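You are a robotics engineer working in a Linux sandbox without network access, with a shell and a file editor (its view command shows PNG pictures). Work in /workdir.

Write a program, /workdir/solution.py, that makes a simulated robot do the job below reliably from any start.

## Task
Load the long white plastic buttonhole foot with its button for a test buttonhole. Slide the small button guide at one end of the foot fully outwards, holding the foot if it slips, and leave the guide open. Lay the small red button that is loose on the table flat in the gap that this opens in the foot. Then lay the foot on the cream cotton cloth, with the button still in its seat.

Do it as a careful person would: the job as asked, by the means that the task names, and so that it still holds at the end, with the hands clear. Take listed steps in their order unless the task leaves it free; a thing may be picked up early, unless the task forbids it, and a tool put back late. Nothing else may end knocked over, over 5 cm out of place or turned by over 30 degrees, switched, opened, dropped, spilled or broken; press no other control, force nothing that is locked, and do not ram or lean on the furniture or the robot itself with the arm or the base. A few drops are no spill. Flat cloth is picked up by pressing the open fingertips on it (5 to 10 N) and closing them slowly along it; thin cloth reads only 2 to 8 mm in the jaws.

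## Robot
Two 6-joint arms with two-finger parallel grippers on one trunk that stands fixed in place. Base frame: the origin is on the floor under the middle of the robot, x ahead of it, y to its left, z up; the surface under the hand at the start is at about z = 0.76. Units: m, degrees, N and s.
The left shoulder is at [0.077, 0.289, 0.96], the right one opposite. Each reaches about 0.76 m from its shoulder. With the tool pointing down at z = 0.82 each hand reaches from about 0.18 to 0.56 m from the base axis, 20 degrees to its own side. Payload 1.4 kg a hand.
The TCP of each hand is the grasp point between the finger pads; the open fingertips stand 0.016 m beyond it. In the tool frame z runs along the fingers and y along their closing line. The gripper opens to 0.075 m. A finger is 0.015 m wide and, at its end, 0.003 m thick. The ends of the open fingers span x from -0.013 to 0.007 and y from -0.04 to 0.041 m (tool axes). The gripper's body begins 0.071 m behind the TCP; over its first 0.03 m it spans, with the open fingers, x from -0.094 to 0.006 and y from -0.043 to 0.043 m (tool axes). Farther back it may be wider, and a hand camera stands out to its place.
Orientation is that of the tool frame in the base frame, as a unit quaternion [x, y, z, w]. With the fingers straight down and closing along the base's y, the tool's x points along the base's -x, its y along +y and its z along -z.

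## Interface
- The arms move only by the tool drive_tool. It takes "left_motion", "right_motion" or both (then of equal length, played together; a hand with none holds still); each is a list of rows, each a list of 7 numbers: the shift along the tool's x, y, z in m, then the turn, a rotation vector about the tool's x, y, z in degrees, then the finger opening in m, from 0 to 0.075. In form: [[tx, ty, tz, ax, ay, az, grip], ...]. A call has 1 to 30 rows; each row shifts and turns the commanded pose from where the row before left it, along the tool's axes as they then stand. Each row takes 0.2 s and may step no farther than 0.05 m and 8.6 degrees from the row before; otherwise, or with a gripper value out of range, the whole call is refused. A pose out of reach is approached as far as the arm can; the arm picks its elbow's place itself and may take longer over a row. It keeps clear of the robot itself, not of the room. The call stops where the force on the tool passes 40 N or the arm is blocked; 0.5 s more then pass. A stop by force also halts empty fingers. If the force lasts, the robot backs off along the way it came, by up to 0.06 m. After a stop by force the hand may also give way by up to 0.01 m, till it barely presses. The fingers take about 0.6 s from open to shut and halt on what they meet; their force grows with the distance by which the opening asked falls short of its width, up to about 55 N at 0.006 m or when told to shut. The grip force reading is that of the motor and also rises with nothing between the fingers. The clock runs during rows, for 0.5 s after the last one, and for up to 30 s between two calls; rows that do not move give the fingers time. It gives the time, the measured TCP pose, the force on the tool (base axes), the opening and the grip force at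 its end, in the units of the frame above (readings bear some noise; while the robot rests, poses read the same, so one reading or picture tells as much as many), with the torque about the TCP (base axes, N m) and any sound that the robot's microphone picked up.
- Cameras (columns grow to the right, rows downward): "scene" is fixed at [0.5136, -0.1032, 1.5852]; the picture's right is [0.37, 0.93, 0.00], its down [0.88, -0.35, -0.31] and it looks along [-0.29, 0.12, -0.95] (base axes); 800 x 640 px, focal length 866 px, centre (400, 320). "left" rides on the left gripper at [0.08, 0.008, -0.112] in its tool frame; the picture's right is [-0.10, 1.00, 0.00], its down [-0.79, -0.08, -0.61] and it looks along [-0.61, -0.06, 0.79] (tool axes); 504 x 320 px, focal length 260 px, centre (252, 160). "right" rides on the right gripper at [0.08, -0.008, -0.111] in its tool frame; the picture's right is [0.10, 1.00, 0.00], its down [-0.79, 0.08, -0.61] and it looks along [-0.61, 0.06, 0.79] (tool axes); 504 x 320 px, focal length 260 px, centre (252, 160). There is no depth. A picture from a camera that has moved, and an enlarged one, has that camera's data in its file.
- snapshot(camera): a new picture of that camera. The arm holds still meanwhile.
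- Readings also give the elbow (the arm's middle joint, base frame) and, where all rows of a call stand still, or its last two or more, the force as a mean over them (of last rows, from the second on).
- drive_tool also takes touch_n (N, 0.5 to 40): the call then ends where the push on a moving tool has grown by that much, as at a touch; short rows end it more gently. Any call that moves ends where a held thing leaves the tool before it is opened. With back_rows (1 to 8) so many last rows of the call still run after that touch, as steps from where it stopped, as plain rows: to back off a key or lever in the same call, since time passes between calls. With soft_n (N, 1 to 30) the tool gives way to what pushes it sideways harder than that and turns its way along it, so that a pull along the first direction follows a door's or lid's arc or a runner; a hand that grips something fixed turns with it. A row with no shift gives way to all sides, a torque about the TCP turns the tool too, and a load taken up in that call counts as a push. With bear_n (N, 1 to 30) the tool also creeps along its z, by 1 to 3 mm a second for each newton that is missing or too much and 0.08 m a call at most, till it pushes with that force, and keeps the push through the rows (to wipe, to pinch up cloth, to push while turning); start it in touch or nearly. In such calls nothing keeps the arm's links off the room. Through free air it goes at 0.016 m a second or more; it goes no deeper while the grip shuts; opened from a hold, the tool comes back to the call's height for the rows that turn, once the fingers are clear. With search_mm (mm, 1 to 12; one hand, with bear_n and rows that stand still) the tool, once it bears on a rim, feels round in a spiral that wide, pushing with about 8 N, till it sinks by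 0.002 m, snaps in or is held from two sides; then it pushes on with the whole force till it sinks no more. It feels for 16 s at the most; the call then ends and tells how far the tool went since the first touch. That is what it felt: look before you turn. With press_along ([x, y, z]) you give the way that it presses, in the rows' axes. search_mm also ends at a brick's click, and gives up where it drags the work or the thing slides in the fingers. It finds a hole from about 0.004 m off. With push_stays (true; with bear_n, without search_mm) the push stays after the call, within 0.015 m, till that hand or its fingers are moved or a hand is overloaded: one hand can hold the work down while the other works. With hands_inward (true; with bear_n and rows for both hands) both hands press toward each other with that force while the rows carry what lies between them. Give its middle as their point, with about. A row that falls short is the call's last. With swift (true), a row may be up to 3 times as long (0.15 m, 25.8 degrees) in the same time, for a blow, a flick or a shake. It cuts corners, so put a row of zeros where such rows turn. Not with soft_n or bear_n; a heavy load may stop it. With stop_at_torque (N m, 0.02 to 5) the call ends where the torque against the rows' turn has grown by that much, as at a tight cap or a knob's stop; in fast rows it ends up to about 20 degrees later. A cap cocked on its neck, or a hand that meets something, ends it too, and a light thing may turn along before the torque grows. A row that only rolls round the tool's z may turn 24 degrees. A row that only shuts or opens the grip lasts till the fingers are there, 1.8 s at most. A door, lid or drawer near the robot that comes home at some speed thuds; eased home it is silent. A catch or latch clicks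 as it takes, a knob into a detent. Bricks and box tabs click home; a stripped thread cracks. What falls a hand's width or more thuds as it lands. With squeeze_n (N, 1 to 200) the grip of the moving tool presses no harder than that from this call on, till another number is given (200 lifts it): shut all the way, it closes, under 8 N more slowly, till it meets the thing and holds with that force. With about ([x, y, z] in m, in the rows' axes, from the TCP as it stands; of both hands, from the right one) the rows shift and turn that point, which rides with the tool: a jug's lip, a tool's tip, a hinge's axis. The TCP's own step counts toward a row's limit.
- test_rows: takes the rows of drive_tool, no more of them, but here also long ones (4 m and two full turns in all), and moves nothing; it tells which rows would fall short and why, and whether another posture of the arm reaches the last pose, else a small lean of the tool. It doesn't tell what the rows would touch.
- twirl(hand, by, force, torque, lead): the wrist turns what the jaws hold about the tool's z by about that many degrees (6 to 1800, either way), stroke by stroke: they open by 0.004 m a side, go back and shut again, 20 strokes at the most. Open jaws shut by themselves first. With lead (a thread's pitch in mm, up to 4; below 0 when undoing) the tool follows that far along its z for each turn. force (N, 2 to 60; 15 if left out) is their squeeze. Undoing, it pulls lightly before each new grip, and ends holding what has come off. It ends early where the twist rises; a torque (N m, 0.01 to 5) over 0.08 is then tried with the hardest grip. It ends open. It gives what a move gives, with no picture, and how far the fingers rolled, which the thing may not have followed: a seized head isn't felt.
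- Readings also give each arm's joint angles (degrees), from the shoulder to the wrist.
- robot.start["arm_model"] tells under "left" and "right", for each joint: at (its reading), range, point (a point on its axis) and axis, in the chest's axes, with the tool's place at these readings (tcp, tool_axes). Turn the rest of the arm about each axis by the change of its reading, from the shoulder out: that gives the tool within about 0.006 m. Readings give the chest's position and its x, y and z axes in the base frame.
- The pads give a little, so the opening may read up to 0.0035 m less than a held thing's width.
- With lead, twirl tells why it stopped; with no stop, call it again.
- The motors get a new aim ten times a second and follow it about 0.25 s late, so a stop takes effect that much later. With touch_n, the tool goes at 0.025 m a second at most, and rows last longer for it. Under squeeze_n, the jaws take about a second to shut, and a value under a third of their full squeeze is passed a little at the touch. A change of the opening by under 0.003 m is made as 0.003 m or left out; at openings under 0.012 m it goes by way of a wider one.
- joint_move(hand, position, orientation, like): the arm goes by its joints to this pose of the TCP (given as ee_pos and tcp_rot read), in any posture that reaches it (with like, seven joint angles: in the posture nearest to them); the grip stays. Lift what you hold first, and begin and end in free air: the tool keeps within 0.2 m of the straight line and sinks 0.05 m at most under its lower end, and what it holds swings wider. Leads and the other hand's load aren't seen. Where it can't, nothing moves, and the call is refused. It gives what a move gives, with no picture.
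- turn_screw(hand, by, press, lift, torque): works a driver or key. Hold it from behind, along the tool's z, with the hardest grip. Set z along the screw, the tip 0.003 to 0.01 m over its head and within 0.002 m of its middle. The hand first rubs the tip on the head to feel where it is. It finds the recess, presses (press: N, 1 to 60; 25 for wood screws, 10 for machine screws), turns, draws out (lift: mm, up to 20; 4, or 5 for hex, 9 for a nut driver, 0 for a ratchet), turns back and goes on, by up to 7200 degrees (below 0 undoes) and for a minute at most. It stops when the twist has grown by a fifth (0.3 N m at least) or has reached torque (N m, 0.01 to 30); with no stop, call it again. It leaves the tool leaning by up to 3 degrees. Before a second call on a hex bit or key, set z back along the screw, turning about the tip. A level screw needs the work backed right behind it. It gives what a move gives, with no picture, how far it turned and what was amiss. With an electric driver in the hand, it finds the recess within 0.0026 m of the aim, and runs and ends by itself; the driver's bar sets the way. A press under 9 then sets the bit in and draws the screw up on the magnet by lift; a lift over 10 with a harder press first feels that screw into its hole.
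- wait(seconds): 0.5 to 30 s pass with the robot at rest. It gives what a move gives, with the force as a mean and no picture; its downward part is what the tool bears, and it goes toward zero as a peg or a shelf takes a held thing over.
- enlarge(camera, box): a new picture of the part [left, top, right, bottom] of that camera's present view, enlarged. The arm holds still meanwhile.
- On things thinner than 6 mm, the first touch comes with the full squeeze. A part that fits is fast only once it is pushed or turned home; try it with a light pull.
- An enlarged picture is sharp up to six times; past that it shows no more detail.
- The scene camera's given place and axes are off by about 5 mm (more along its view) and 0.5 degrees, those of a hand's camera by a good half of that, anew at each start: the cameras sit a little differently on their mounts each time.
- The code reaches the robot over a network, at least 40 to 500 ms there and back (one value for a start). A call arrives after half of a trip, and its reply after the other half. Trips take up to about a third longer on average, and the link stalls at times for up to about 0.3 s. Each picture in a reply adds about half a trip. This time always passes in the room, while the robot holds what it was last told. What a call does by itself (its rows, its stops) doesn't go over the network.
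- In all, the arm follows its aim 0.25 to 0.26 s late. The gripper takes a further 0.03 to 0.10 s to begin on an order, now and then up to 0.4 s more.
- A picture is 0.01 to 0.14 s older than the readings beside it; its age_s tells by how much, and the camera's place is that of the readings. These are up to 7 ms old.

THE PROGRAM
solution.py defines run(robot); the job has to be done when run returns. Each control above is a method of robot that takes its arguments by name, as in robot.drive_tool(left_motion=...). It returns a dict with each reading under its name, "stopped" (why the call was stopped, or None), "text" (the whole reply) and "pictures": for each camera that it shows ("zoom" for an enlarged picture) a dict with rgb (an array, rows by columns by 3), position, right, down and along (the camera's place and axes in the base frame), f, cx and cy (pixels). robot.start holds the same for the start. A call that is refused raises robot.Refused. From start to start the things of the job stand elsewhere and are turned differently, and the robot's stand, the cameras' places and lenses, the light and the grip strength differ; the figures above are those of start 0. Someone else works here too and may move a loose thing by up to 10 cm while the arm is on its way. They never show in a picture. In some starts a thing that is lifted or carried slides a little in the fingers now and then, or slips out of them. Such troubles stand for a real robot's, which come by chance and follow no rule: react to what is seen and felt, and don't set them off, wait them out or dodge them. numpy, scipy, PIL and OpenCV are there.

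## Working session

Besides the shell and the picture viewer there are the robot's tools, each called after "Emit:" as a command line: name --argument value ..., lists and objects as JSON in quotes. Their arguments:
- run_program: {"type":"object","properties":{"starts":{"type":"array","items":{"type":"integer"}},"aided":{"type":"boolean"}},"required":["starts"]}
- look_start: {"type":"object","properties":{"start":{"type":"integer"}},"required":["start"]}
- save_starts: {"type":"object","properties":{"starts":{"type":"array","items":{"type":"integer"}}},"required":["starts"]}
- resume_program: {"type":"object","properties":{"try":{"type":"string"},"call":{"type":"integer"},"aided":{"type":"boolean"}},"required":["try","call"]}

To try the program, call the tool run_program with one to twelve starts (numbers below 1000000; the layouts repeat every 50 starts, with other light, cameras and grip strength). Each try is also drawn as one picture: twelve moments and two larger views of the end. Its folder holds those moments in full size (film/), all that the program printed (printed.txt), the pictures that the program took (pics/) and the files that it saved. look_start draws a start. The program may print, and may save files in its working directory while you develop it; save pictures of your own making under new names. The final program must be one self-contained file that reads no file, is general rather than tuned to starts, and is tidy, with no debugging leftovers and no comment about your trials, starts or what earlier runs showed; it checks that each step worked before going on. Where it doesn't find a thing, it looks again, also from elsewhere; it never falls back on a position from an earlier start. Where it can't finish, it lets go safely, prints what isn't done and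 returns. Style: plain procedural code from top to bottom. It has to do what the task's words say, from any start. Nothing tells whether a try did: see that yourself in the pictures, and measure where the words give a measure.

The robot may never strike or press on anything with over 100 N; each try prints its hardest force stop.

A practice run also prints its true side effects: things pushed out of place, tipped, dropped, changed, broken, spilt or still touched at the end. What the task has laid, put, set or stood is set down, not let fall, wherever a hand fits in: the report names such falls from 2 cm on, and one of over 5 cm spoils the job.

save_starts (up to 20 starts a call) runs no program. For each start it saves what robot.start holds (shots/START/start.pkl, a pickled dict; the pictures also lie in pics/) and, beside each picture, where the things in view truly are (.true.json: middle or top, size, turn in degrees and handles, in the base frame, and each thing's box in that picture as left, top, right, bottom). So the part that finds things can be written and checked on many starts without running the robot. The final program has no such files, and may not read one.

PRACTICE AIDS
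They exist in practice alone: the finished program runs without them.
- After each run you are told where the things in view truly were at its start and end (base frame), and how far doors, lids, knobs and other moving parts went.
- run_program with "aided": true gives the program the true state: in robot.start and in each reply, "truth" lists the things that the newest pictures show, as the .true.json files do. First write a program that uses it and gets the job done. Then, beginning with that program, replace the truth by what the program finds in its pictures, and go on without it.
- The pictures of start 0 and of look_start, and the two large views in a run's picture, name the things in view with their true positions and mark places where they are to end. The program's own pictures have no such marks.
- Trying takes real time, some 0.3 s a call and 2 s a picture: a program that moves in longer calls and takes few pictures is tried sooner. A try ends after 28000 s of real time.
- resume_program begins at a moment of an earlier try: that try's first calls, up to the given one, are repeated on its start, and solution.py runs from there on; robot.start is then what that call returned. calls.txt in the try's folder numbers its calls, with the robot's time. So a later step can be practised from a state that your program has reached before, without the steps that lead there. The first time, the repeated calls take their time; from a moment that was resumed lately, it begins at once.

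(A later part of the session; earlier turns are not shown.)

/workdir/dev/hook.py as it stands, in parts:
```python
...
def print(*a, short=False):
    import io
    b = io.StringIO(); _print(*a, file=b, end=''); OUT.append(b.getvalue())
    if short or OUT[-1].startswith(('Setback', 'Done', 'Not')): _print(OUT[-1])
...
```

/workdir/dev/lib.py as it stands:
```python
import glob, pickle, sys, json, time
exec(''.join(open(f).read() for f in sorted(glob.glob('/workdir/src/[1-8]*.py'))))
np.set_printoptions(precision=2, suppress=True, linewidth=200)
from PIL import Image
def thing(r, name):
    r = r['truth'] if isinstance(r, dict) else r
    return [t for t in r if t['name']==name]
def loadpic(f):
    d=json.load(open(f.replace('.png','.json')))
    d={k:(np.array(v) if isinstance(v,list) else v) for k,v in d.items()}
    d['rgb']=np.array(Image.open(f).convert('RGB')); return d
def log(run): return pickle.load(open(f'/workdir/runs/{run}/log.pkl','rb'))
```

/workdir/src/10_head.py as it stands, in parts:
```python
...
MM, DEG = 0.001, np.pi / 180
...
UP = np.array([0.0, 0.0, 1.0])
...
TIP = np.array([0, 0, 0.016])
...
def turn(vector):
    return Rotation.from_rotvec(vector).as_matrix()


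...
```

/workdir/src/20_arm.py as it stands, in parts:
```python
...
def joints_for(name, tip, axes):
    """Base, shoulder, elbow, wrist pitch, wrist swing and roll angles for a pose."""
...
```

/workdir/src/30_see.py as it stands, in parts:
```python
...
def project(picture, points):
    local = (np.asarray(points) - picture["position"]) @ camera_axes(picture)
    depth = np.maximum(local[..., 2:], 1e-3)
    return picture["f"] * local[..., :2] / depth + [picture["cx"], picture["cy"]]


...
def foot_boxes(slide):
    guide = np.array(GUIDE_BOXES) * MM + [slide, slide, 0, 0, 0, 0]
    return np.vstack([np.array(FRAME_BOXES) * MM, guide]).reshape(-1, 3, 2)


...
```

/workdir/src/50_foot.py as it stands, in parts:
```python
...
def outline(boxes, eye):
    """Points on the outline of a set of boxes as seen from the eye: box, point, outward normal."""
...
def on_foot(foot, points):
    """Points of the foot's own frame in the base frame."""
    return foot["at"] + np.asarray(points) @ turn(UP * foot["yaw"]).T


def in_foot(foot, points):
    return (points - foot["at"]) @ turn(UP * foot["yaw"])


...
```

```bash
cd /workdir; cut -c1-150 runs/015_start18/full.txt; echo; cut -c1-150 runs/015_start4/full.txt
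```

```text
SCENE foot [331.2 -26.5 760. ] yaw 121.8 slide 0.2 shares 0.97 1.00 button [406.2  74.6 760. ] seated False cloth [514. -18. 760.] 0 0.90
  look 16 r tip in foot [-1.9  1.2 57.2] moved [ 4.4 14.   1.1] slide 0.6 sh 0.84 0.63 skew [1.5 4.7]
  look 18 r tip in foot [17.  -6.5 53.9] moved [-2.2  3.2  4.5] slide -0.4 sh 0.99 0.96 skew [1.6 4.7]
  look 21 r tip in foot [60.1 -0.3 33.4] moved [ 0.8 -0.8 -2.2] slide -0.3 sh 0.76 0.81 skew [1.6 4.7]
  look 27 r tip in foot [60.6  0.4 13.9] moved [ 1.4 -0.3 -0.5] slide 0.3 sh 0.94 0.89 skew [1.6 4.7]
  look 29 r tip in foot [60.   0.3 14.1] moved [ 0.1 -0.3 -0.1] slide 0.3 sh 0.94 0.95 skew [1.6 4.7]
  sank 0.6010842484982515
  look 32 r tip in foot [59.5 -1.   3. ] moved [-1.1 -0.1 -0.1] slide 0.2 sh 0.99 0.92 skew [1.6 4.7]
in gap [ 0.2 -1.  -0. ]
  grip 0.008 gap 0.0079
  grip 0.013 gap 0.0129
  grip 0.017 gap 0.0172
  grip 0.021 gap 0.0205
  grip 0.024 gap 0.0211
SCENE foot [334.3 -33.7 760. ] yaw 121.1 slide 16.1 shares 0.91 0.96 button [406.   74.6 760. ] seated False cloth [514. -18. 760.] 0 0.90
  look 55 l tip in foot [ 2.6 21.8 54.6] moved [14.7  6.7  3.6] slide 16.0 sh 1.00 1.00 skew [-0.4 -3.5]
  look 57 l tip in foot [  2.3 -10.2  58.8] moved [-2.6  2.5 -0.8] slide 16.2 sh 0.92 0.95 skew [-1.  -3.4]
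  sank 2.592810534137069
  sank 0.20105594285424466
at button [-1.3  0.2 -0. ]
  grip 0.0 gap 0.0142
  look 71 l tip in foot [68.  -4.3 16.3] moved [-2.4 -3.4  0.4] slide 16.1 sh 0.92 0.99 skew [-1.  -3.4]
held [-1.6 -0.1  0.1] 0.0139
  look 74 l tip in foot [67.9 -0.2 14.3] moved [ 0.4 -0.   0.1] slide 16.0 sh 0.99 0.95 skew [-1.  -3.4]
  sank 0.19999999999997797
  look 77 l tip in foot [67.4  0.3  2.5] moved [-0.1  0.6  0.3] slide 16.0 sh 1.00 0.95 skew [-1.  -3.4]
held [-1.9 -0.2  0.1] 0.0139
at seat [-1.   0.3 -0.6]
SCENE foot [334.2 -33.7 760. ] yaw 121.1 slide 16.1 shares 0.91 0.97 button None seated True cloth [514. -18. 760.] 0 0.90
  look 88 r tip in foot [11.5 -8.  64. ] moved [ 1.9 -3.4 -4. ] slide 16.7 sh 0.80 0.65 skew [1.5 4.9]
  look 90 r tip in foot [16.3 -7.  56. ] moved [-1.7  2.6  3.5] slide 15.6 sh 0.99 0.98 skew [1.5 4.9]
carry 0.0 0.026000000000000002 0 1
  look 92 r tip in foot [24.7  0.7 27.9] moved [-0.3  1.1  1.5] slide 15.4 sh 1.00 0.99 skew [1.5 4.9]
  look 95 r tip in foot [26.2  0.3 13.4] moved [-0.3 -0.3  0.2] slide 15.0 sh 1.00 1.00 skew [1.5 4.9]
  sank 1.4037038368037713
  sank -0.0037038368038144753
  look 99 r tip in foot [26.2  1.2 -1.4] moved [ 0.8 -0.7 -0.3] slide 14.6 sh 0.99 0.93 skew [1.5 4.9]
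at rails [ 0.2  1.2 -1.4]
  grip 0.0 gap 0.0201
  pic 104 tip [318.2  -0.7 778.6] gap 0.0201
  pic 106 tip [509.7   3.4 781.3] gap 0.0201
  sank 0.2024657989401213
  pic 109 tip [510.1   4.7 767.8] gap 0.0201
  pic 114 tip [509.6   4.6 794. ] gap 0.034
SCENE foot [524.7 -22.1 760. ] yaw 139.4 slide 16.1 shares 0.99 1.00 button [479.7  25.4 760. ] seated False cloth [517. -15. 760.] -3 0.87
  look 122 r tip in foot [21.8  1.2 60.6] moved [ 4.9 -3.5  3.3] slide 15.9 sh 0.88 0.98 skew [0.7 4.7]
  look 124 r tip in foot [12.   4.2 59.1] moved [ 2.  -1.7  0.9] slide 14.9 sh 0.95 0.92 skew [0.6 4.2]
  sank 0.8999919586680782
at button [ 1.7  0.3 -3.5]
  grip 0.0 gap 0.0
Setback: the fingers closed on nothing, or on the wrong thing
SCENE foot [521.6 -20.  760. ] yaw 136.5 slide 9.8 shares 0.99 1.00 button [658.7 195.9 760. ] seated False cloth [508.  -9. 760.] -3 0.90
  look 156 l tip in foot [ 30.3 -16.2  62.6] moved [-3.  -9.9 -4.3] slide 10.2 sh 0.72 0.76 skew [-1.5 -3.5]
  look 158 l tip in foot [22.3 16.3 60.2] moved [1.4 4.1 0.7] slide 10.0 sh 0.97 0.91 skew [-2.4 -4.4]
Setback: the foot is no longer where it was
SCENE foot [521.6 -20.  760. ] yaw 136.5 slide 9.9 shares 0.99 1.00 button None seated False cloth [508.  -9. 760.] -3 0.91
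  look 172 l tip in foot [ 34.2 -15.4  61.2] moved [-2.4 -3.7 -0.9] slide 10.0 sh 0.73 0.74 skew [-2.4 -3.8]
  look 174 l tip in foot [22.5 16.2 60. ] moved [2.2 3.5 0.4] slide 10.2 sh 0.95 0.82 skew [-2.7 -4.3]
Setback: the foot is no longer where it was
SCENE foot [521.6 -20.  760. ] yaw 136.5 slide 9.9 shares 0.99 1.00 button [658.5 195.7 760. ] seated False cloth [508.  -9. 760.] -3 0.91
  look 186 l tip in foot [ 33.  -13.6  61. ] moved [-2.6 -3.7  0.1] slide 10.0 sh 0.72 0.74 skew [-2.7 -3.8]
  look 188 l tip in foot [22.5 16.  60.8] moved [2.4 3.5 0.2] slide 10.1 sh 0.95 0.85 skew [-2.8 -4.4]
Setback: the foot is no longer where it was
SCENE foot [521.6 -20.  760. ] yaw 136.5 slide 9.9 shares 0.99 1.00 button [ 559.5 -115.2  760. ] seated False cloth [508.  -9. 760.] -3 0.90
  look 200 l tip in foot [ 33.5 -14.9  58.7] moved [-2.5 -4.3 -0.7] slide 10.3 sh 0.61 0.76 skew [-2.8 -3.8]
  look 202 l tip in foot [21.4 16.7 61.9] moved [2.6 4.6 0.9] slide 10.2 sh 0.95 0.86 skew [-2.9 -4.4]
Setback: the foot is no longer where it was

SCENE foot [357.1   3.7 760. ] yaw 94.2 slide -0.1 shares 0.99 0.94 button [305.9  42.5 760. ] seated False cloth [472. -15. 760.] 3 0.93
  look 16 l tip in foot [20.9 -4.5 55. ] moved [ -3.1 -20.    4.3] slide -0.3 sh 0.99 0.81 skew [2.1 1.4]
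  look 18 l tip in foot [ 8.2 -9.6 61. ] moved [ 1.4  2.8 -2.1] slide 0.3 sh 0.82 0.83 skew [0.9 2.2]
  look 21 l tip in foot [57.9  1.4 36.1] moved [ 1.9 -0.3 -3.5] slide 2.0 sh 0.66 0.56 skew [0.9 2.2]
  look 28 l tip in foot [60.8 -0.5 15.8] moved [-0.5 -1.6 -2.5] slide 2.4 sh 0.72 0.52 skew [0.9 2.2]
  sank -0.300000000000078
  look 31 l tip in foot [61.5 -0.6  7.6] moved [-1.9 -1.   0.2] slide 2.3 sh 0.62 0.51 skew [0.9 2.2]
in gap [ 1.8 -0.6  4.6]
  look 37 l tip in foot [57.1  1.5 14.2] moved [ 2.3  2.2 -0.1] slide 2.7 sh 0.72 0.47 skew [0.9 2.2]
  look 40 l tip in foot [58.2 -2.9 10.8] moved [-2.   1.5  3.3] slide 1.0 sh 0.65 0.65 skew [0.9 2.2]
  look 45 l tip in foot [59.4 -2.4 12.1] moved [-1.8 -0.   1.4] slide 0.4 sh 0.76 0.84 skew [0.9 2.2]
  look 47 l tip in foot [61.9  3.4 17.2] moved [ 2.  -2.3 -4. ] slide 2.5 sh 0.71 0.57 skew [0.9 2.2]
  look 49 l tip in foot [59.6  1.4 14.8] moved [ 0.7 -0.3 -1.6] slide 2.5 sh 0.71 0.45 skew [0.9 2.2]
Setback: the hand does not come to rest over the foot
SCENE foot [356.8   4.  760. ] yaw 94.9 slide -0.2 shares 0.99 0.92 button [305.9  42.3 760. ] seated False cloth [472. -15. 760.] 3 0.91
  look 58 l tip in foot [ 4.1 -1.6 58.5] moved [-1.8 -2.2  2.2] slide 0.3 sh 0.99 1.00 skew [1.3 1.9]
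  look 60 l tip in foot [ 8.2 -7.4 60. ] moved [ 2.5  1.6 -1.4] slide 0.1 sh 0.78 0.82 skew [0.7 2.4]
  look 63 l tip in foot [58.4  1.3 36.7] moved [-0.   0.9 -5.2] slide 1.7 sh 0.64 0.55 skew [0.7 2.4]
  look 66 l tip in foot [60.5  1.  15.7] moved [ 0.2 -1.4 -1.8] slide 2.1 sh 0.64 0.49 skew [0.7 2.4]
  look 70 l tip in foot [60.3  0.1 13.3] moved [ 0.1 -1.   0.2] slide 2.4 sh 0.68 0.47 skew [0.7 2.4]
  sank -0.300000000000078
  look 73 l tip in foot [60.2 -0.5  8.7] moved [-0.3 -0.8 -0.9] slide 2.6 sh 0.66 0.51 skew [0.7 2.4]
in gap [ 0.7 -0.5  5.7]
  look 78 l tip in foot [58.4  0.3 13.4] moved [0.6 1.3 0.5] slide 2.4 sh 0.67 0.47 skew [0.7 2.4]
  sank -0.3014388963926695
  look 81 l tip in foot [57.9 -1.1  7.8] moved [-0.1  0.7  0.6] slide 2.2 sh 0.61 0.47 skew [0.7 2.4]
in gap [-1.6 -1.1  4.8]
  look 86 l tip in foot [58.3 -2.3 13.4] moved [-1.1  0.9  1.7] slide 1.6 sh 0.64 0.54 skew [0.7 2.4]
  look 88 l tip in foot [60.5  1.4 15.1] moved [ 1.  -1.7 -2.5] slide 3.0 sh 0.71 0.53 skew [0.7 2.4]
  look 91 l tip in foot [59.5  0.4 14. ] moved [-0.6  0.  -0.3] slide 2.8 sh 0.71 0.45 skew [0.7 2.4]
  sank -0.29731153110823527
  look 94 l tip in foot [57.  -5.8  2.7] moved [-3.7  1.4  6.2] slide 0.3 sh 0.83 0.89 skew [0.7 2.4]
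in gap [-2.6 -5.8 -0.3]
  look 99 l tip in foot [58.2  0.9 14.3] moved [0.8 0.8 0.3] slide 0.3 sh 0.78 0.89 skew [0.7 2.4]
  look 102 l tip in foot [58.5  1.  13.7] moved [1.1 0.5 0.3] slide 0.3 sh 0.76 0.90 skew [0.7 2.4]
  look 104 l tip in foot [59.1  0.7 13.9] moved [-0.   0.3 -0.4] slide 0.4 sh 0.72 0.80 skew [0.7 2.4]
  sank 0.10044994717595124
  look 107 l tip in foot [59.5 -1.   2.6] moved [-1.7  0.  -0.2] slide 0.3 sh 0.84 0.92 skew [0.7 2.4]
in gap [-0.  -1.  -0.4]
  grip 0.008 gap 0.0079
  grip 0.013 gap 0.013
  grip 0.017 gap 0.0169
  grip 0.021 gap 0.0205
  grip 0.024 gap 0.0209
SCENE foot [358.   -5.3 760. ] yaw 96.9 slide 15.7 shares 0.99 0.96 button [306.   42.4 760. ] seated False cloth [472. -15. 760.] 3 0.91
  look 123 l tip in foot [ 5.3 -3.2 56.7] moved [-4.8 -3.4  1.6] slide 16.0 sh 0.99 1.00 skew [0.6 2.6]
  look 125 l tip in foot [ 7.5 -6.5 60.1] moved [ 3.2  2.2 -1.7] slide 16.0 sh 0.73 0.94 skew [0.1 3.1]
  sank 0.29999999999996696
at button [ 0.3  0.3 -0. ]
  grip 0.0 gap 0.014
  look 139 l tip in foot [67.4 -1.7 16. ] moved [-4.1 -0.2  0.2] slide 16.0 sh 0.99 0.97 skew [0.1 3.1]
held [-0.2 -0.2 -0.2] 0.014
  look 146 l tip in foot [68.1 -0.2 13. ] moved [-0.2 -1.8  0.3] slide 16.1 sh 1.00 0.94 skew [0.1 3.1]
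  look 148 l tip in foot [66.5 -0.4 12.9] moved [-0.1 -0.5  0.2] slide 16.2 sh 0.98 0.95 skew [0.1 3.1]
  sank 0.09999999999998899
  look 151 l tip in foot [66.  -0.7  2.3] moved [-0.4  0.1 -0. ] slide 16.3 sh 1.00 0.91 skew [0.1 3.1]
held [-0.3 -0.1 -0.2] 0.014
at seat [-0.8 -0.7 -0.5]
SCENE foot [358.   -5.3 760. ] yaw 97.0 slide 15.7 shares 0.99 0.94 button None seated True cloth [472. -15. 760.] 3 0.91
  look 162 l tip in foot [ 1.5 -2.7 57. ] moved [-4.2 -1.6  1.9] slide 15.9 sh 0.99 1.00 skew [-0.   3.1]
  look 164 l tip in foot [ 7.9 -6.1 59.6] moved [ 4.1  2.4 -1.7] slide 16.5 sh 0.71 0.69 skew [-0.3  3.7]
carry 0.0 0.026000000000000002 3.141592653589793 0
  look 166 l tip in foot [29.7 -4.7 28.6] moved [-3.9 -3.8  1.5] slide 16.0 sh 0.98 0.96 skew [-0.3  3.7]
  look 169 l tip in foot [26.  -0.4 12.2] moved [-1.   0.2 -0.2] slide 15.7 sh 0.99 0.92 skew [-0.3  3.7]
  sank 1.1002503726026402
  sank 0.0
  look 173 l tip in foot [25.  -0.7 -0.6] moved [-0.7 -0.3 -0.1] slide 15.7 sh 0.99 0.89 skew [-0.3  3.7]
at rails [-1.  -0.7 -0.6]
  grip 0.0 gap 0.0202
  pic 178 tip [347.3  -0.8 777.5] gap 0.0202
  pic 180 tip [474.2 -27.2 780.6] gap 0.0202
  sank 0.10422054417302817
  pic 183 tip [474.6 -28.5 768.2] gap 0.0202
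  pic 188 tip [474.7 -29.6 790.3] gap 0.0342
Setback: the foot is not in sight
Setback: the foot is not in sight
Setback: the foot is not in sight
Setback: the foot is not in sight
```

View /workdir/runs/015_start18/film.png

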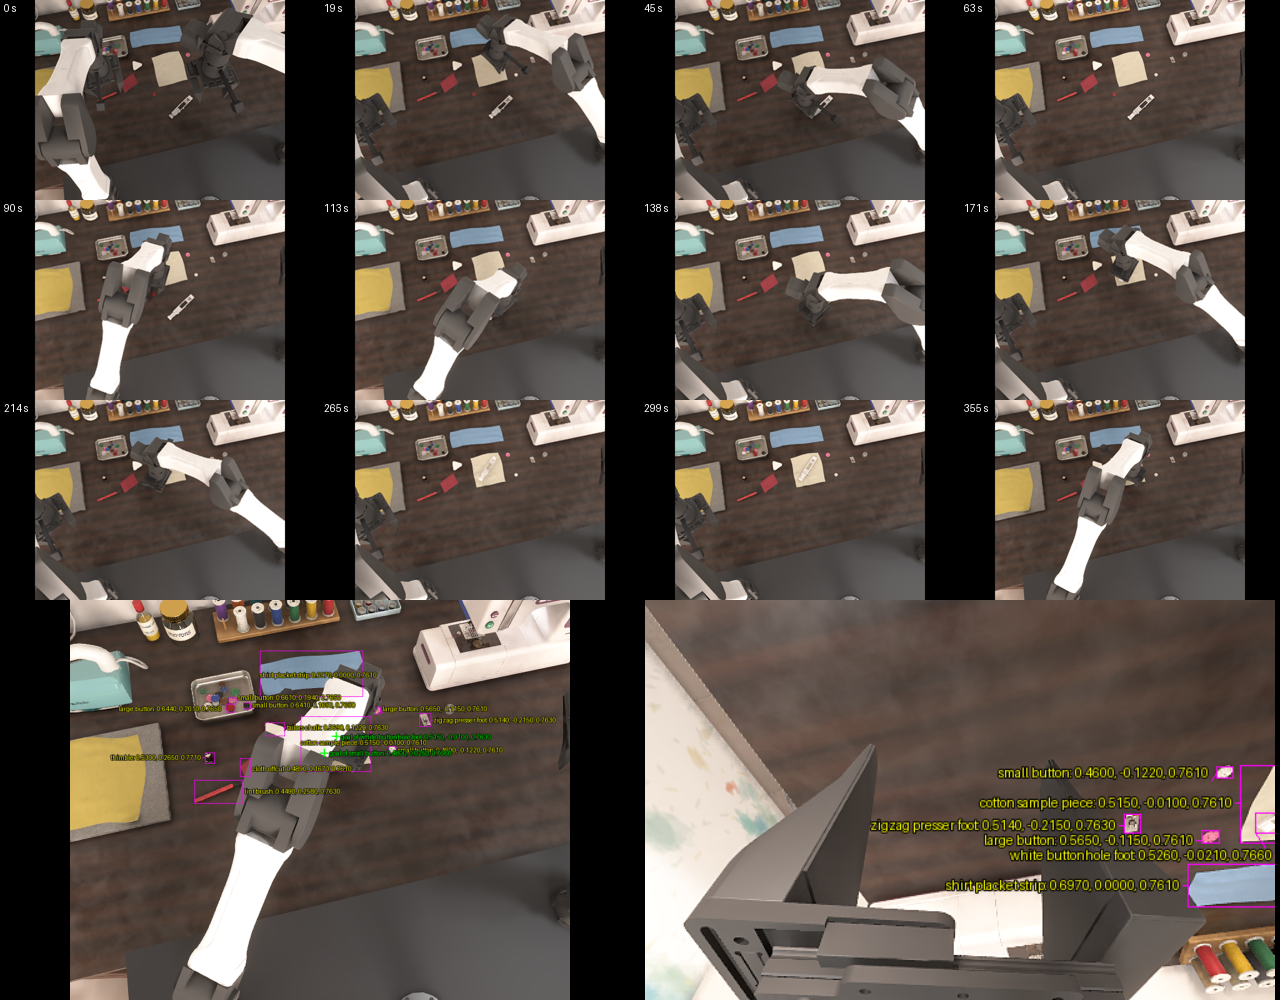

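```bash
cd /workdir; cat >> dev/lib.py <<'E'
def draw_foot(p, f, k=1):
    im=cv2.resize(p['rgb'],None,fx=k,fy=k,interpolation=cv2.INTER_CUBIC); R=turn(UP*f['yaw'])
    _,pts,_=outline(foot_boxes(f['slide']),R.T@(p['position']-f['at']))
    for u in project(p,on_foot(f,pts))*k: cv2.circle(im,(int(u[0]),int(u[1])),0,(0,255,0),-1)
    return im
def sheet(ims,cols,w,out='/workdir/pics/a.png'):
    ims=[cv2.resize(i,(w,round(w*i.shape[0]/i.shape[1])),interpolation=cv2.INTER_AREA) for i in ims]; h=max(i.shape[0] for i in ims)
    rows=-(-len(ims)//cols); S=np.zeros((rows*h,cols*w,3),np.uint8)
    for n,i in enumerate(ims): S[n//cols*h:n//cols*h+i.shape[0],n%cols*w:n%cols*w+w]=i
    Image.fromarray(S).save(out)
def pics(L): return {e[4]:e for e in L if e[0]=='pic'}
def scenes(L): return {e[3]:{k:(np.array(v) if isinstance(v,list) else v) for k,v in list(e[1].values())[0].items()} for e in L if e[0]=='scene'}
E
cat > dev/t.py <<'E'
exec(open('dev/lib.py').read())
A=log('015_start18'); B=log('015_start4')
sa,sb=scenes(A),scenes(B); print(list(sa),list(sb))
pa,pb=pics(A),pics(B)
fb={}
for i,e in enumerate(B):
    if e[0]=='pic': n=e[4]
    if e[0]=='foot': fb[n]=e[1]
ka=[k for k in sa if k>114][1]; kb=[k for k in sb if k>188][1]
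sheet([sa[ka]['rgb'],sb[kb]['rgb'],pa[109][2]['rgb'],pb[183][2]['rgb'],draw_foot(pb[28][2],fb[28],2),draw_foot(pb[107][2],fb[107],2)],2,800)
E
python dev/t.py
```

```text
[5, 6, 7, 44, 45, 46, 85, 86, 117, 118, 119, 150, 151, 152, 153, 165, 166, 167, 168, 169, 181, 182, 183, 184, 195, 196, 197] [5, 6, 7, 53, 54, 55, 118, 119, 120, 159, 160, 191, 192, 193, 194, 195, 196, 197, 198, 199, 200, 201, 202, 203, 204, 205, 206]
```

View /workdir/pics/a.png

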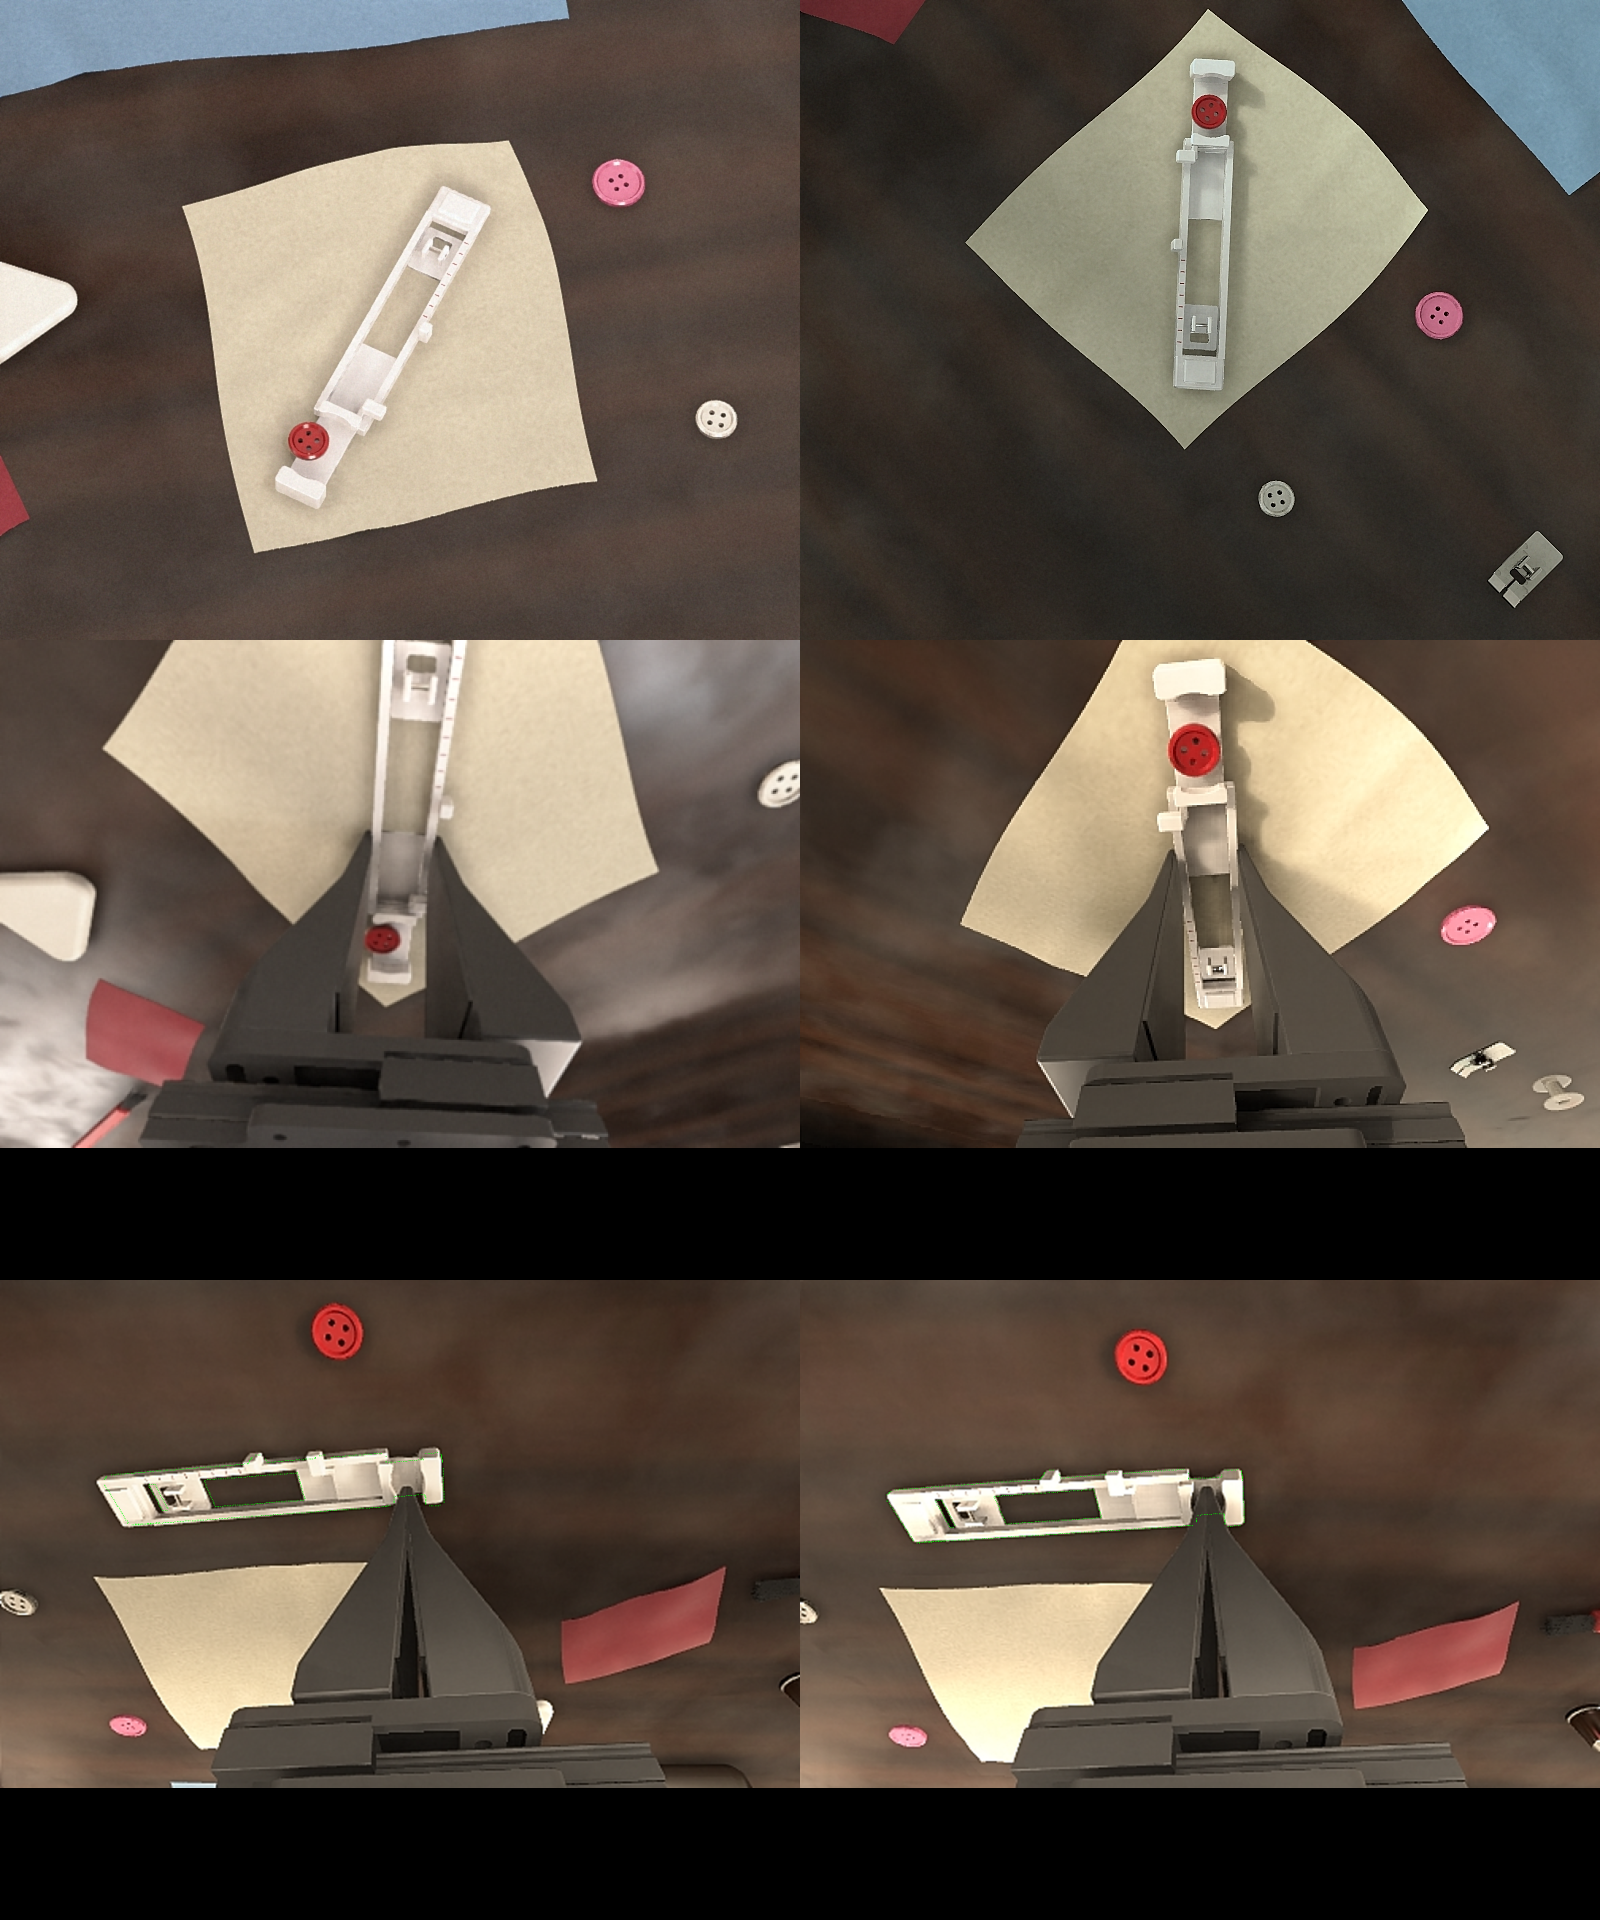

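```bash
cd /workdir; cat > dev/t.py <<'E'
exec(open('dev/lib.py').read())
for r in ('015_start18','015_start4'):
  A=log(r)
  for e in A:
    if e[0]=='pic' and e[4]>70 and e[4]<190 and e[3]:
        f=thing(e[3],'white buttonhole foot'); s=thing(e[3],'button seat')
        if not f or not s: continue
        b=min(thing(e[3],'small button'),key=lambda b:np.linalg.norm(np.array(b['centre'])-s[0]['top']),default=None)
        if b is None or (r[-1]=='4' and e[4]<150) or (r[-1]=='8' and e[4]>125): continue
        F=dict(at=np.array(s[0]['top']),yaw=(f[0]['yaw']+90)*DEG)
        print(r[-2:],e[4],in_foot(F,np.array(b['centre']))*1000,'b tilt',b['tilt'],'foot tilt',f[0]['tilt'],f[0]['centre'],f[0]['yaw'])
E
python dev/t.py
```

```text
18 71 [ 0.51 -4.97 14.  ] b tilt 1 foot tilt 0 [0.34, -0.035, 0.764] 31.0
18 72 [ 0.51 -4.97 14.  ] b tilt 1 foot tilt 0 [0.34, -0.035, 0.764] 31.0
18 74 [ 0.86 -0.52 13.  ] b tilt 1 foot tilt 0 [0.34, -0.035, 0.764] 31.0
18 77 [ 0.86 -0.52  1.  ] b tilt 0 foot tilt 0 [0.34, -0.035, 0.765] 31.0
18 78 [ 0.86 -0.52  1.  ] b tilt 0 foot tilt 0 [0.34, -0.035, 0.765] 31.0
18 88 [ 0.86 -0.52  1.  ] b tilt 0 foot tilt 0 [0.34, -0.035, 0.764] 31.0
18 90 [ 0.86 -0.52  1.  ] b tilt 0 foot tilt 0 [0.34, -0.035, 0.764] 31.0
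18 92 [ 0.86 -0.52  1.  ] b tilt 0 foot tilt 0 [0.34, -0.035, 0.764] 31.0
18 95 [ 0.86 -0.52  1.  ] b tilt 0 foot tilt 0 [0.34, -0.035, 0.764] 31.0
18 99 [ 0.86 -0.52  1.  ] b tilt 0 foot tilt 0 [0.34, -0.035, 0.764] 31.0
18 104 [ 0.11 -3.6   1.  ] b tilt 0 foot tilt 0 [0.334, -0.04, 0.778] 32.0
18 106 [ 0.33 -3.59  1.  ] b tilt 1 foot tilt 1 [0.528, -0.026, 0.779] 51.0
18 109 [ 0.96 -4.37  1.  ] b tilt 1 foot tilt 1 [0.528, -0.026, 0.766] 51.0
18 114 [ 1.02 -5.74  1.  ] b tilt 0 foot tilt 0 [0.53, -0.024, 0.765] 49.0
18 122 [ 1.02 -5.74  1.  ] b tilt 0 foot tilt 0 [0.53, -0.024, 0.765] 49.0
18 124 [ 1.02 -5.74  1.  ] b tilt 0 foot tilt 0 [0.53, -0.024, 0.765] 49.0
t4 151 [-0.12 -0.99  2.  ] b tilt 2 foot tilt 0 [0.353, -0.01, 0.765] 7.0
t4 152 [-0.12 -0.99  2.  ] b tilt 2 foot tilt 0 [0.353, -0.01, 0.765] 7.0
t4 162 [-0.12 -0.99  1.  ] b tilt 0 foot tilt 0 [0.353, -0.01, 0.764] 7.0
t4 164 [-0.12 -0.99  1.  ] b tilt 0 foot tilt 0 [0.353, -0.01, 0.764] 7.0
t4 166 [-0.12 -0.99  1.  ] b tilt 0 foot tilt 0 [0.353, -0.01, 0.764] 7.0
t4 169 [-0.12 -0.99  1.  ] b tilt 0 foot tilt 0 [0.353, -0.01, 0.764] 7.0
t4 173 [-0.12 -0.99  1.  ] b tilt 0 foot tilt 0 [0.353, -0.01, 0.764] 7.0
t4 178 [0. 0. 1.] b tilt 0 foot tilt 0 [0.353, -0.008, 0.777] 6.0
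t4 180 [0. 0. 2.] b tilt 1 foot tilt 1 [0.456, -0.028, 0.778] -47.0
t4 183 [0.68 0.73 1.  ] b tilt 1 foot tilt 1 [0.457, -0.029, 0.766] -47.0
t4 188 [0.68 0.73 1.  ] b tilt 0 foot tilt 0 [0.457, -0.029, 0.765] -47.0
```

```bash
cd /workdir; cat >> dev/lib.py <<'E'
def drives(L,lo,hi):
    for e in L:
        if e[0]=='drive' and lo<=e[2]<=hi:
            ax=Rotation.from_quat(e[4]).as_matrix(); tip=np.array(e[3])+ax@TIP
            print(e[2],e[1][0],'rows',e[7],'tip',tip*1000,'joints',joints_for(e[1],tip,ax)/DEG,'F',np.array(e[5]),'gap',e[6])
E
cat > dev/t.py <<'E'
exec(open('dev/lib.py').read())
drives(log('015_start18'),93,114); print(); drives(log('015_start4'),168,188)
E
python dev/t.py
```

```text
93 r rows 2 tip [323.57   6.35 781.47] joints [ 55.66  37.76  97.42  39.64  -1.52 -65.28] F [-0.2  0.2  2.9] gap 0.0419
94 r rows 2 tip [322.22   5.84 780.07] joints [ 55.73  37.78  97.74  39.42  -1.42 -65.3 ] F [ 0.4 -0.5  1.3] gap 0.0419
96 r rows 5 tip [322.64   5.8  766.37] joints [ 55.73  39.55  98.31  37.18  -1.55 -65.2 ] F [-0.5 -0.8  1.9] gap 0.0419
97 r rows 4 tip [322.09   4.59 764.96] joints [ 55.65  39.57  98.63  36.96  -1.43 -65.28] F [-0.1  0.   2.9] gap 0.0419
98 r rows 4 tip [322.24   4.7  764.97] joints [ 55.69  39.52  98.76  36.77  -1.54 -65.24] F [2.  2.5 4.5] gap 0.0419
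100 r rows 4 tip [320.62   3.22 764.75] joints [ 55.67  39.53  98.74  37.25  -1.35 -65.15] F [1.6 2.  4. ] gap 0.0317
101 r rows 4 tip [319.8    2.32 764.65] joints [ 55.76  39.6   98.68  37.57  -1.5  -65.16] F [0.6 0.  4. ] gap 0.0257
102 r rows 4 tip [319.36   1.47 764.54] joints [ 55.76  39.61  98.7   37.77  -1.51 -65.32] F [-0.8 -0.4  4.3] gap 0.0201
103 r rows 6 tip [318.17  -0.73 778.63] joints [ 55.69  37.83  98.03  40.68  -1.43 -65.47] F [ 2.1  2.8 -1.6] gap 0.0201
105 r rows 24 tip [509.67   3.42 781.25] joints [  39.34   67.16   42.98   65.84   -2.27 -100.93] F [-10.   -7.    0.4] gap 0.0201
107 r rows 6 tip [509.9    5.31 767.95] joints [  39.52   68.4    43.59   63.93   -2.39 -100.76] F [2.6 2.2 2.7] gap 0.0201
108 r rows 4 tip [510.08   4.75 767.75] joints [  39.5    68.74   42.96   64.42   -2.5  -100.66] F [4.  4.2 3.2] gap 0.0201
110 r rows 2 tip [510.03   4.8  768.96] joints [  39.5    68.18   43.82   63.86   -2.49 -100.67] F [6.7 5.3 0.7] gap 0.0201
111 r rows 4 tip [509.92   4.67 768.86] joints [  39.52   68.3    43.6    64.06   -2.55 -100.65] F [1.4 2.  0.9] gap 0.0251
112 r rows 4 tip [509.65   4.36 768.76] joints [  39.55   68.03   44.19   63.69   -2.65 -100.63] F [0.5 0.1 0.8] gap 0.034
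113 r rows 6 tip [509.62   4.57 793.96] joints [  39.53   66.93   40.59   68.45   -2.54 -100.79] F [-0.4 -0.4 -1.9] gap 0.034

168 l rows 2 tip [347.8   -1.25 776.53] joints [-49.73  45.71  83.85  46.76   0.18  33.54] F [ 0.3 -0.1  1. ] gap 0.0418
170 l rows 5 tip [348.1   -2.25 764.73] joints [-49.78  47.13  84.22  44.97   0.18  33.49] F [-0.9  0.8  1.7] gap 0.0418
171 l rows 4 tip [347.54  -2.4  763.63] joints [-49.96  47.23  84.35  44.77   0.41  33.48] F [-2.5  2.4  2. ] gap 0.0418
172 l rows 4 tip [347.54  -2.6  763.63] joints [-49.98  47.26  84.3   44.8    0.41  33.47] F [0.3 1.1 2.8] gap 0.0418
174 l rows 4 tip [349.34  -2.64 763.54] joints [-49.87  47.21  84.4   44.42   0.57  33.58] F [-0.5  1.5  2.7] gap 0.032
175 l rows 4 tip [349.48  -2.5  763.44] joints [-49.94  47.26  84.37  44.44   0.8   33.52] F [-1.   2.7  2.3] gap 0.0259
176 l rows 4 tip [349.68  -2.3  763.54] joints [-49.89  47.26  84.34  44.46   0.8   33.41] F [ 0.4 -1.6  3.8] gap 0.0202
177 l rows 6 tip [347.3   -0.79 777.53] joints [-50.03  45.69  83.72  47.12   0.85  33.43] F [ 0.3 -0.1 -2.9] gap 0.0202
179 l rows 17 tip [474.22 -27.18 780.64] joints [-43.06  63.43  49.92  62.6   -0.03  94.08] F [-10.1   8.1   0.6] gap 0.0202
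181 l rows 7 tip [475.07 -28.83 768.35] joints [-43.14  64.47  50.74  60.48  -0.02  94.01] F [-1.6  2.   3.3] gap 0.0202
182 l rows 4 tip [474.55 -28.47 768.24] joints [-43.18  64.58  50.54  60.77   0.08  93.96] F [-5.8  4.   2.7] gap 0.0202
184 l rows 2 tip [474.48 -28.85 769.54] joints [-43.25  64.5   50.43  60.92   0.19  93.89] F [-5.9  6.6 -0.1] gap 0.0202
185 l rows 4 tip [474.89 -29.58 770.14] joints [-43.26  64.54  50.21  61.     0.14  94.03] F [-4.2  4.6 -0.1] gap 0.0252
186 l rows 4 tip [475.53 -29.9  770.45] joints [-43.26  64.56  50.12  60.91   0.2   93.89] F [-1.6  1.   0.4] gap 0.0342
187 l rows 5 tip [474.7  -29.62 790.34] joints [-43.26  63.97  46.63  65.56   0.08  94.03] F [ 0.4 -0.4 -1.5] gap 0.0342
```

```bash
cd /workdir; cat > dev/t.py <<'E'
exec(open('dev/lib.py').read())
A=log('015_start18'); drives(A,125,149)
sa,pa=scenes(A),pics(A); print([k for k in pa if 124<k<150])
ks=[k for k in pa if 124<k<150]
sheet([pa[ks[0]][2]['rgb'],pa[ks[-1]][2]['rgb'],sa[150]['rgb'],sa[151]['rgb']],4,450)
E
python dev/t.py
```

```text
125 r rows 14 tip [470.85  46.67 811.02] joints [ 45.08  71.    28.11  78.3   -0.71 -93.97] F [ 8.5  8.3 -0.9] gap 0.034
126 r rows 2 tip [474.34  50.08 798.65] joints [ 44.97  68.59  35.78  71.28  -0.41 -94.15] F [8.5 7.9 0. ] gap 0.034
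128 r rows 3 tip [484.94  42.47 785.75] joints [ 43.66  69.51  36.97  68.92  -0.57 -95.36] F [-0.6 -0.1  1.6] gap 0.034
129 r rows 2 tip [482.69  41.76 779.24] joints [ 43.75  70.    37.4   68.65  -0.5  -95.63] F [-6.4 -4.8  0.7] gap 0.034
130 r rows 2 tip [484.9   41.88 784.25] joints [ 43.66  69.97  36.4   69.33  -0.71 -95.61] F [3.1 2.8 0.1] gap 0.034
131 r rows 2 tip [483.36  42.87 779.84] joints [ 43.84  70.13  37.06  68.66  -0.66 -95.65] F [2.3 2.6 1.7] gap 0.034
133 r rows 5 tip [483.57  40.3  768.14] joints [ 43.69  70.2   39.61  66.2   -0.86 -95.7 ] F [0.5 1.5 2.7] gap 0.034
134 r rows 4 tip [482.97  40.3  767.24] joints [ 43.73  69.9   40.42  65.69  -0.85 -96.02] F [3.4 4.3 5.2] gap 0.034
136 r rows 2 tip [482.58  38.36 770.73] joints [ 43.65  70.1   39.2   67.27  -0.99 -96.24] F [-8.3 -7.5  1.1] gap 0.034
137 r rows 2 tip [482.23  40.01 769.34] joints [ 43.81  70.01  39.73  66.58  -1.   -96.2 ] F [-0.2 -0.8 -0.3] gap 0.034
138 r rows 2 tip [483.59  39.76 769.04] joints [ 43.69  69.91  40.02  66.14  -0.99 -96.21] F [-5.4 -5.7 -0.2] gap 0.034
139 r rows 2 tip [482.65  40.34 769.44] joints [ 43.78  70.03  39.65  66.53  -0.95 -96.22] F [-0.3 -0.3 -1. ] gap 0.034
140 r rows 2 tip [482.55  40.54 769.54] joints [ 43.81  70.06  39.57  66.58  -0.95 -96.2 ] F [ 1.  -0.4 -1.4] gap 0.034
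141 r rows 2 tip [483.19  39.16 769.74] joints [ 43.67  69.53  40.61  65.92  -0.99 -96.23] F [ 2.3  2.4 -1.5] gap 0.034
142 r rows 2 tip [481.99  40.36 770.04] joints [ 43.85  69.45  40.69  65.92  -1.   -96.16] F [ 0.7  0.3 -1.7] gap 0.034
143 r rows 2 tip [485.83  42.14 773.36] joints [ 43.75  68.99  40.97  65.02  -1.11 -96.13] F [ 6.3  6.3 -0.8] gap 0.034
144 r rows 2 tip [483.23  41.68 774.05] joints [ 43.79  69.19  40.29  66.16  -0.79 -96.32] F [1.8 3.2 0.2] gap 0.034
145 r rows 4 tip [483.73  41.68 772.95] joints [ 43.85  68.95  41.1   65.34  -1.06 -96.17] F [-0.8 -1.4 -0.2] gap 0.0
146 r rows 4 tip [483.51  41.52 771.05] joints [ 43.88  69.35  40.73  65.52  -1.16 -96.14] F [3.1 3.6 0.3] gap 0.03
147 r rows 4 tip [482.47  40.6  797.25] joints [ 43.87  68.02  37.38  70.35  -1.1  -96.25] F [-1.4 -1.2 -2.1] gap 0.03
148 r rows 2 tip [481.42  39.95 819.15] joints [ 43.81  67.43  33.51  74.81  -0.84 -96.3 ] F [-8.  -6.7 -0.1] gap 0.03
149 r rows 27 tip [ 269.44 -381.37  929.54] joints [-20.57  -4.34 116.05  64.09  -0.6   -0.89] F [ 3.4 -0.5 -0.9] gap 0.0742
[127, 132, 135]
```

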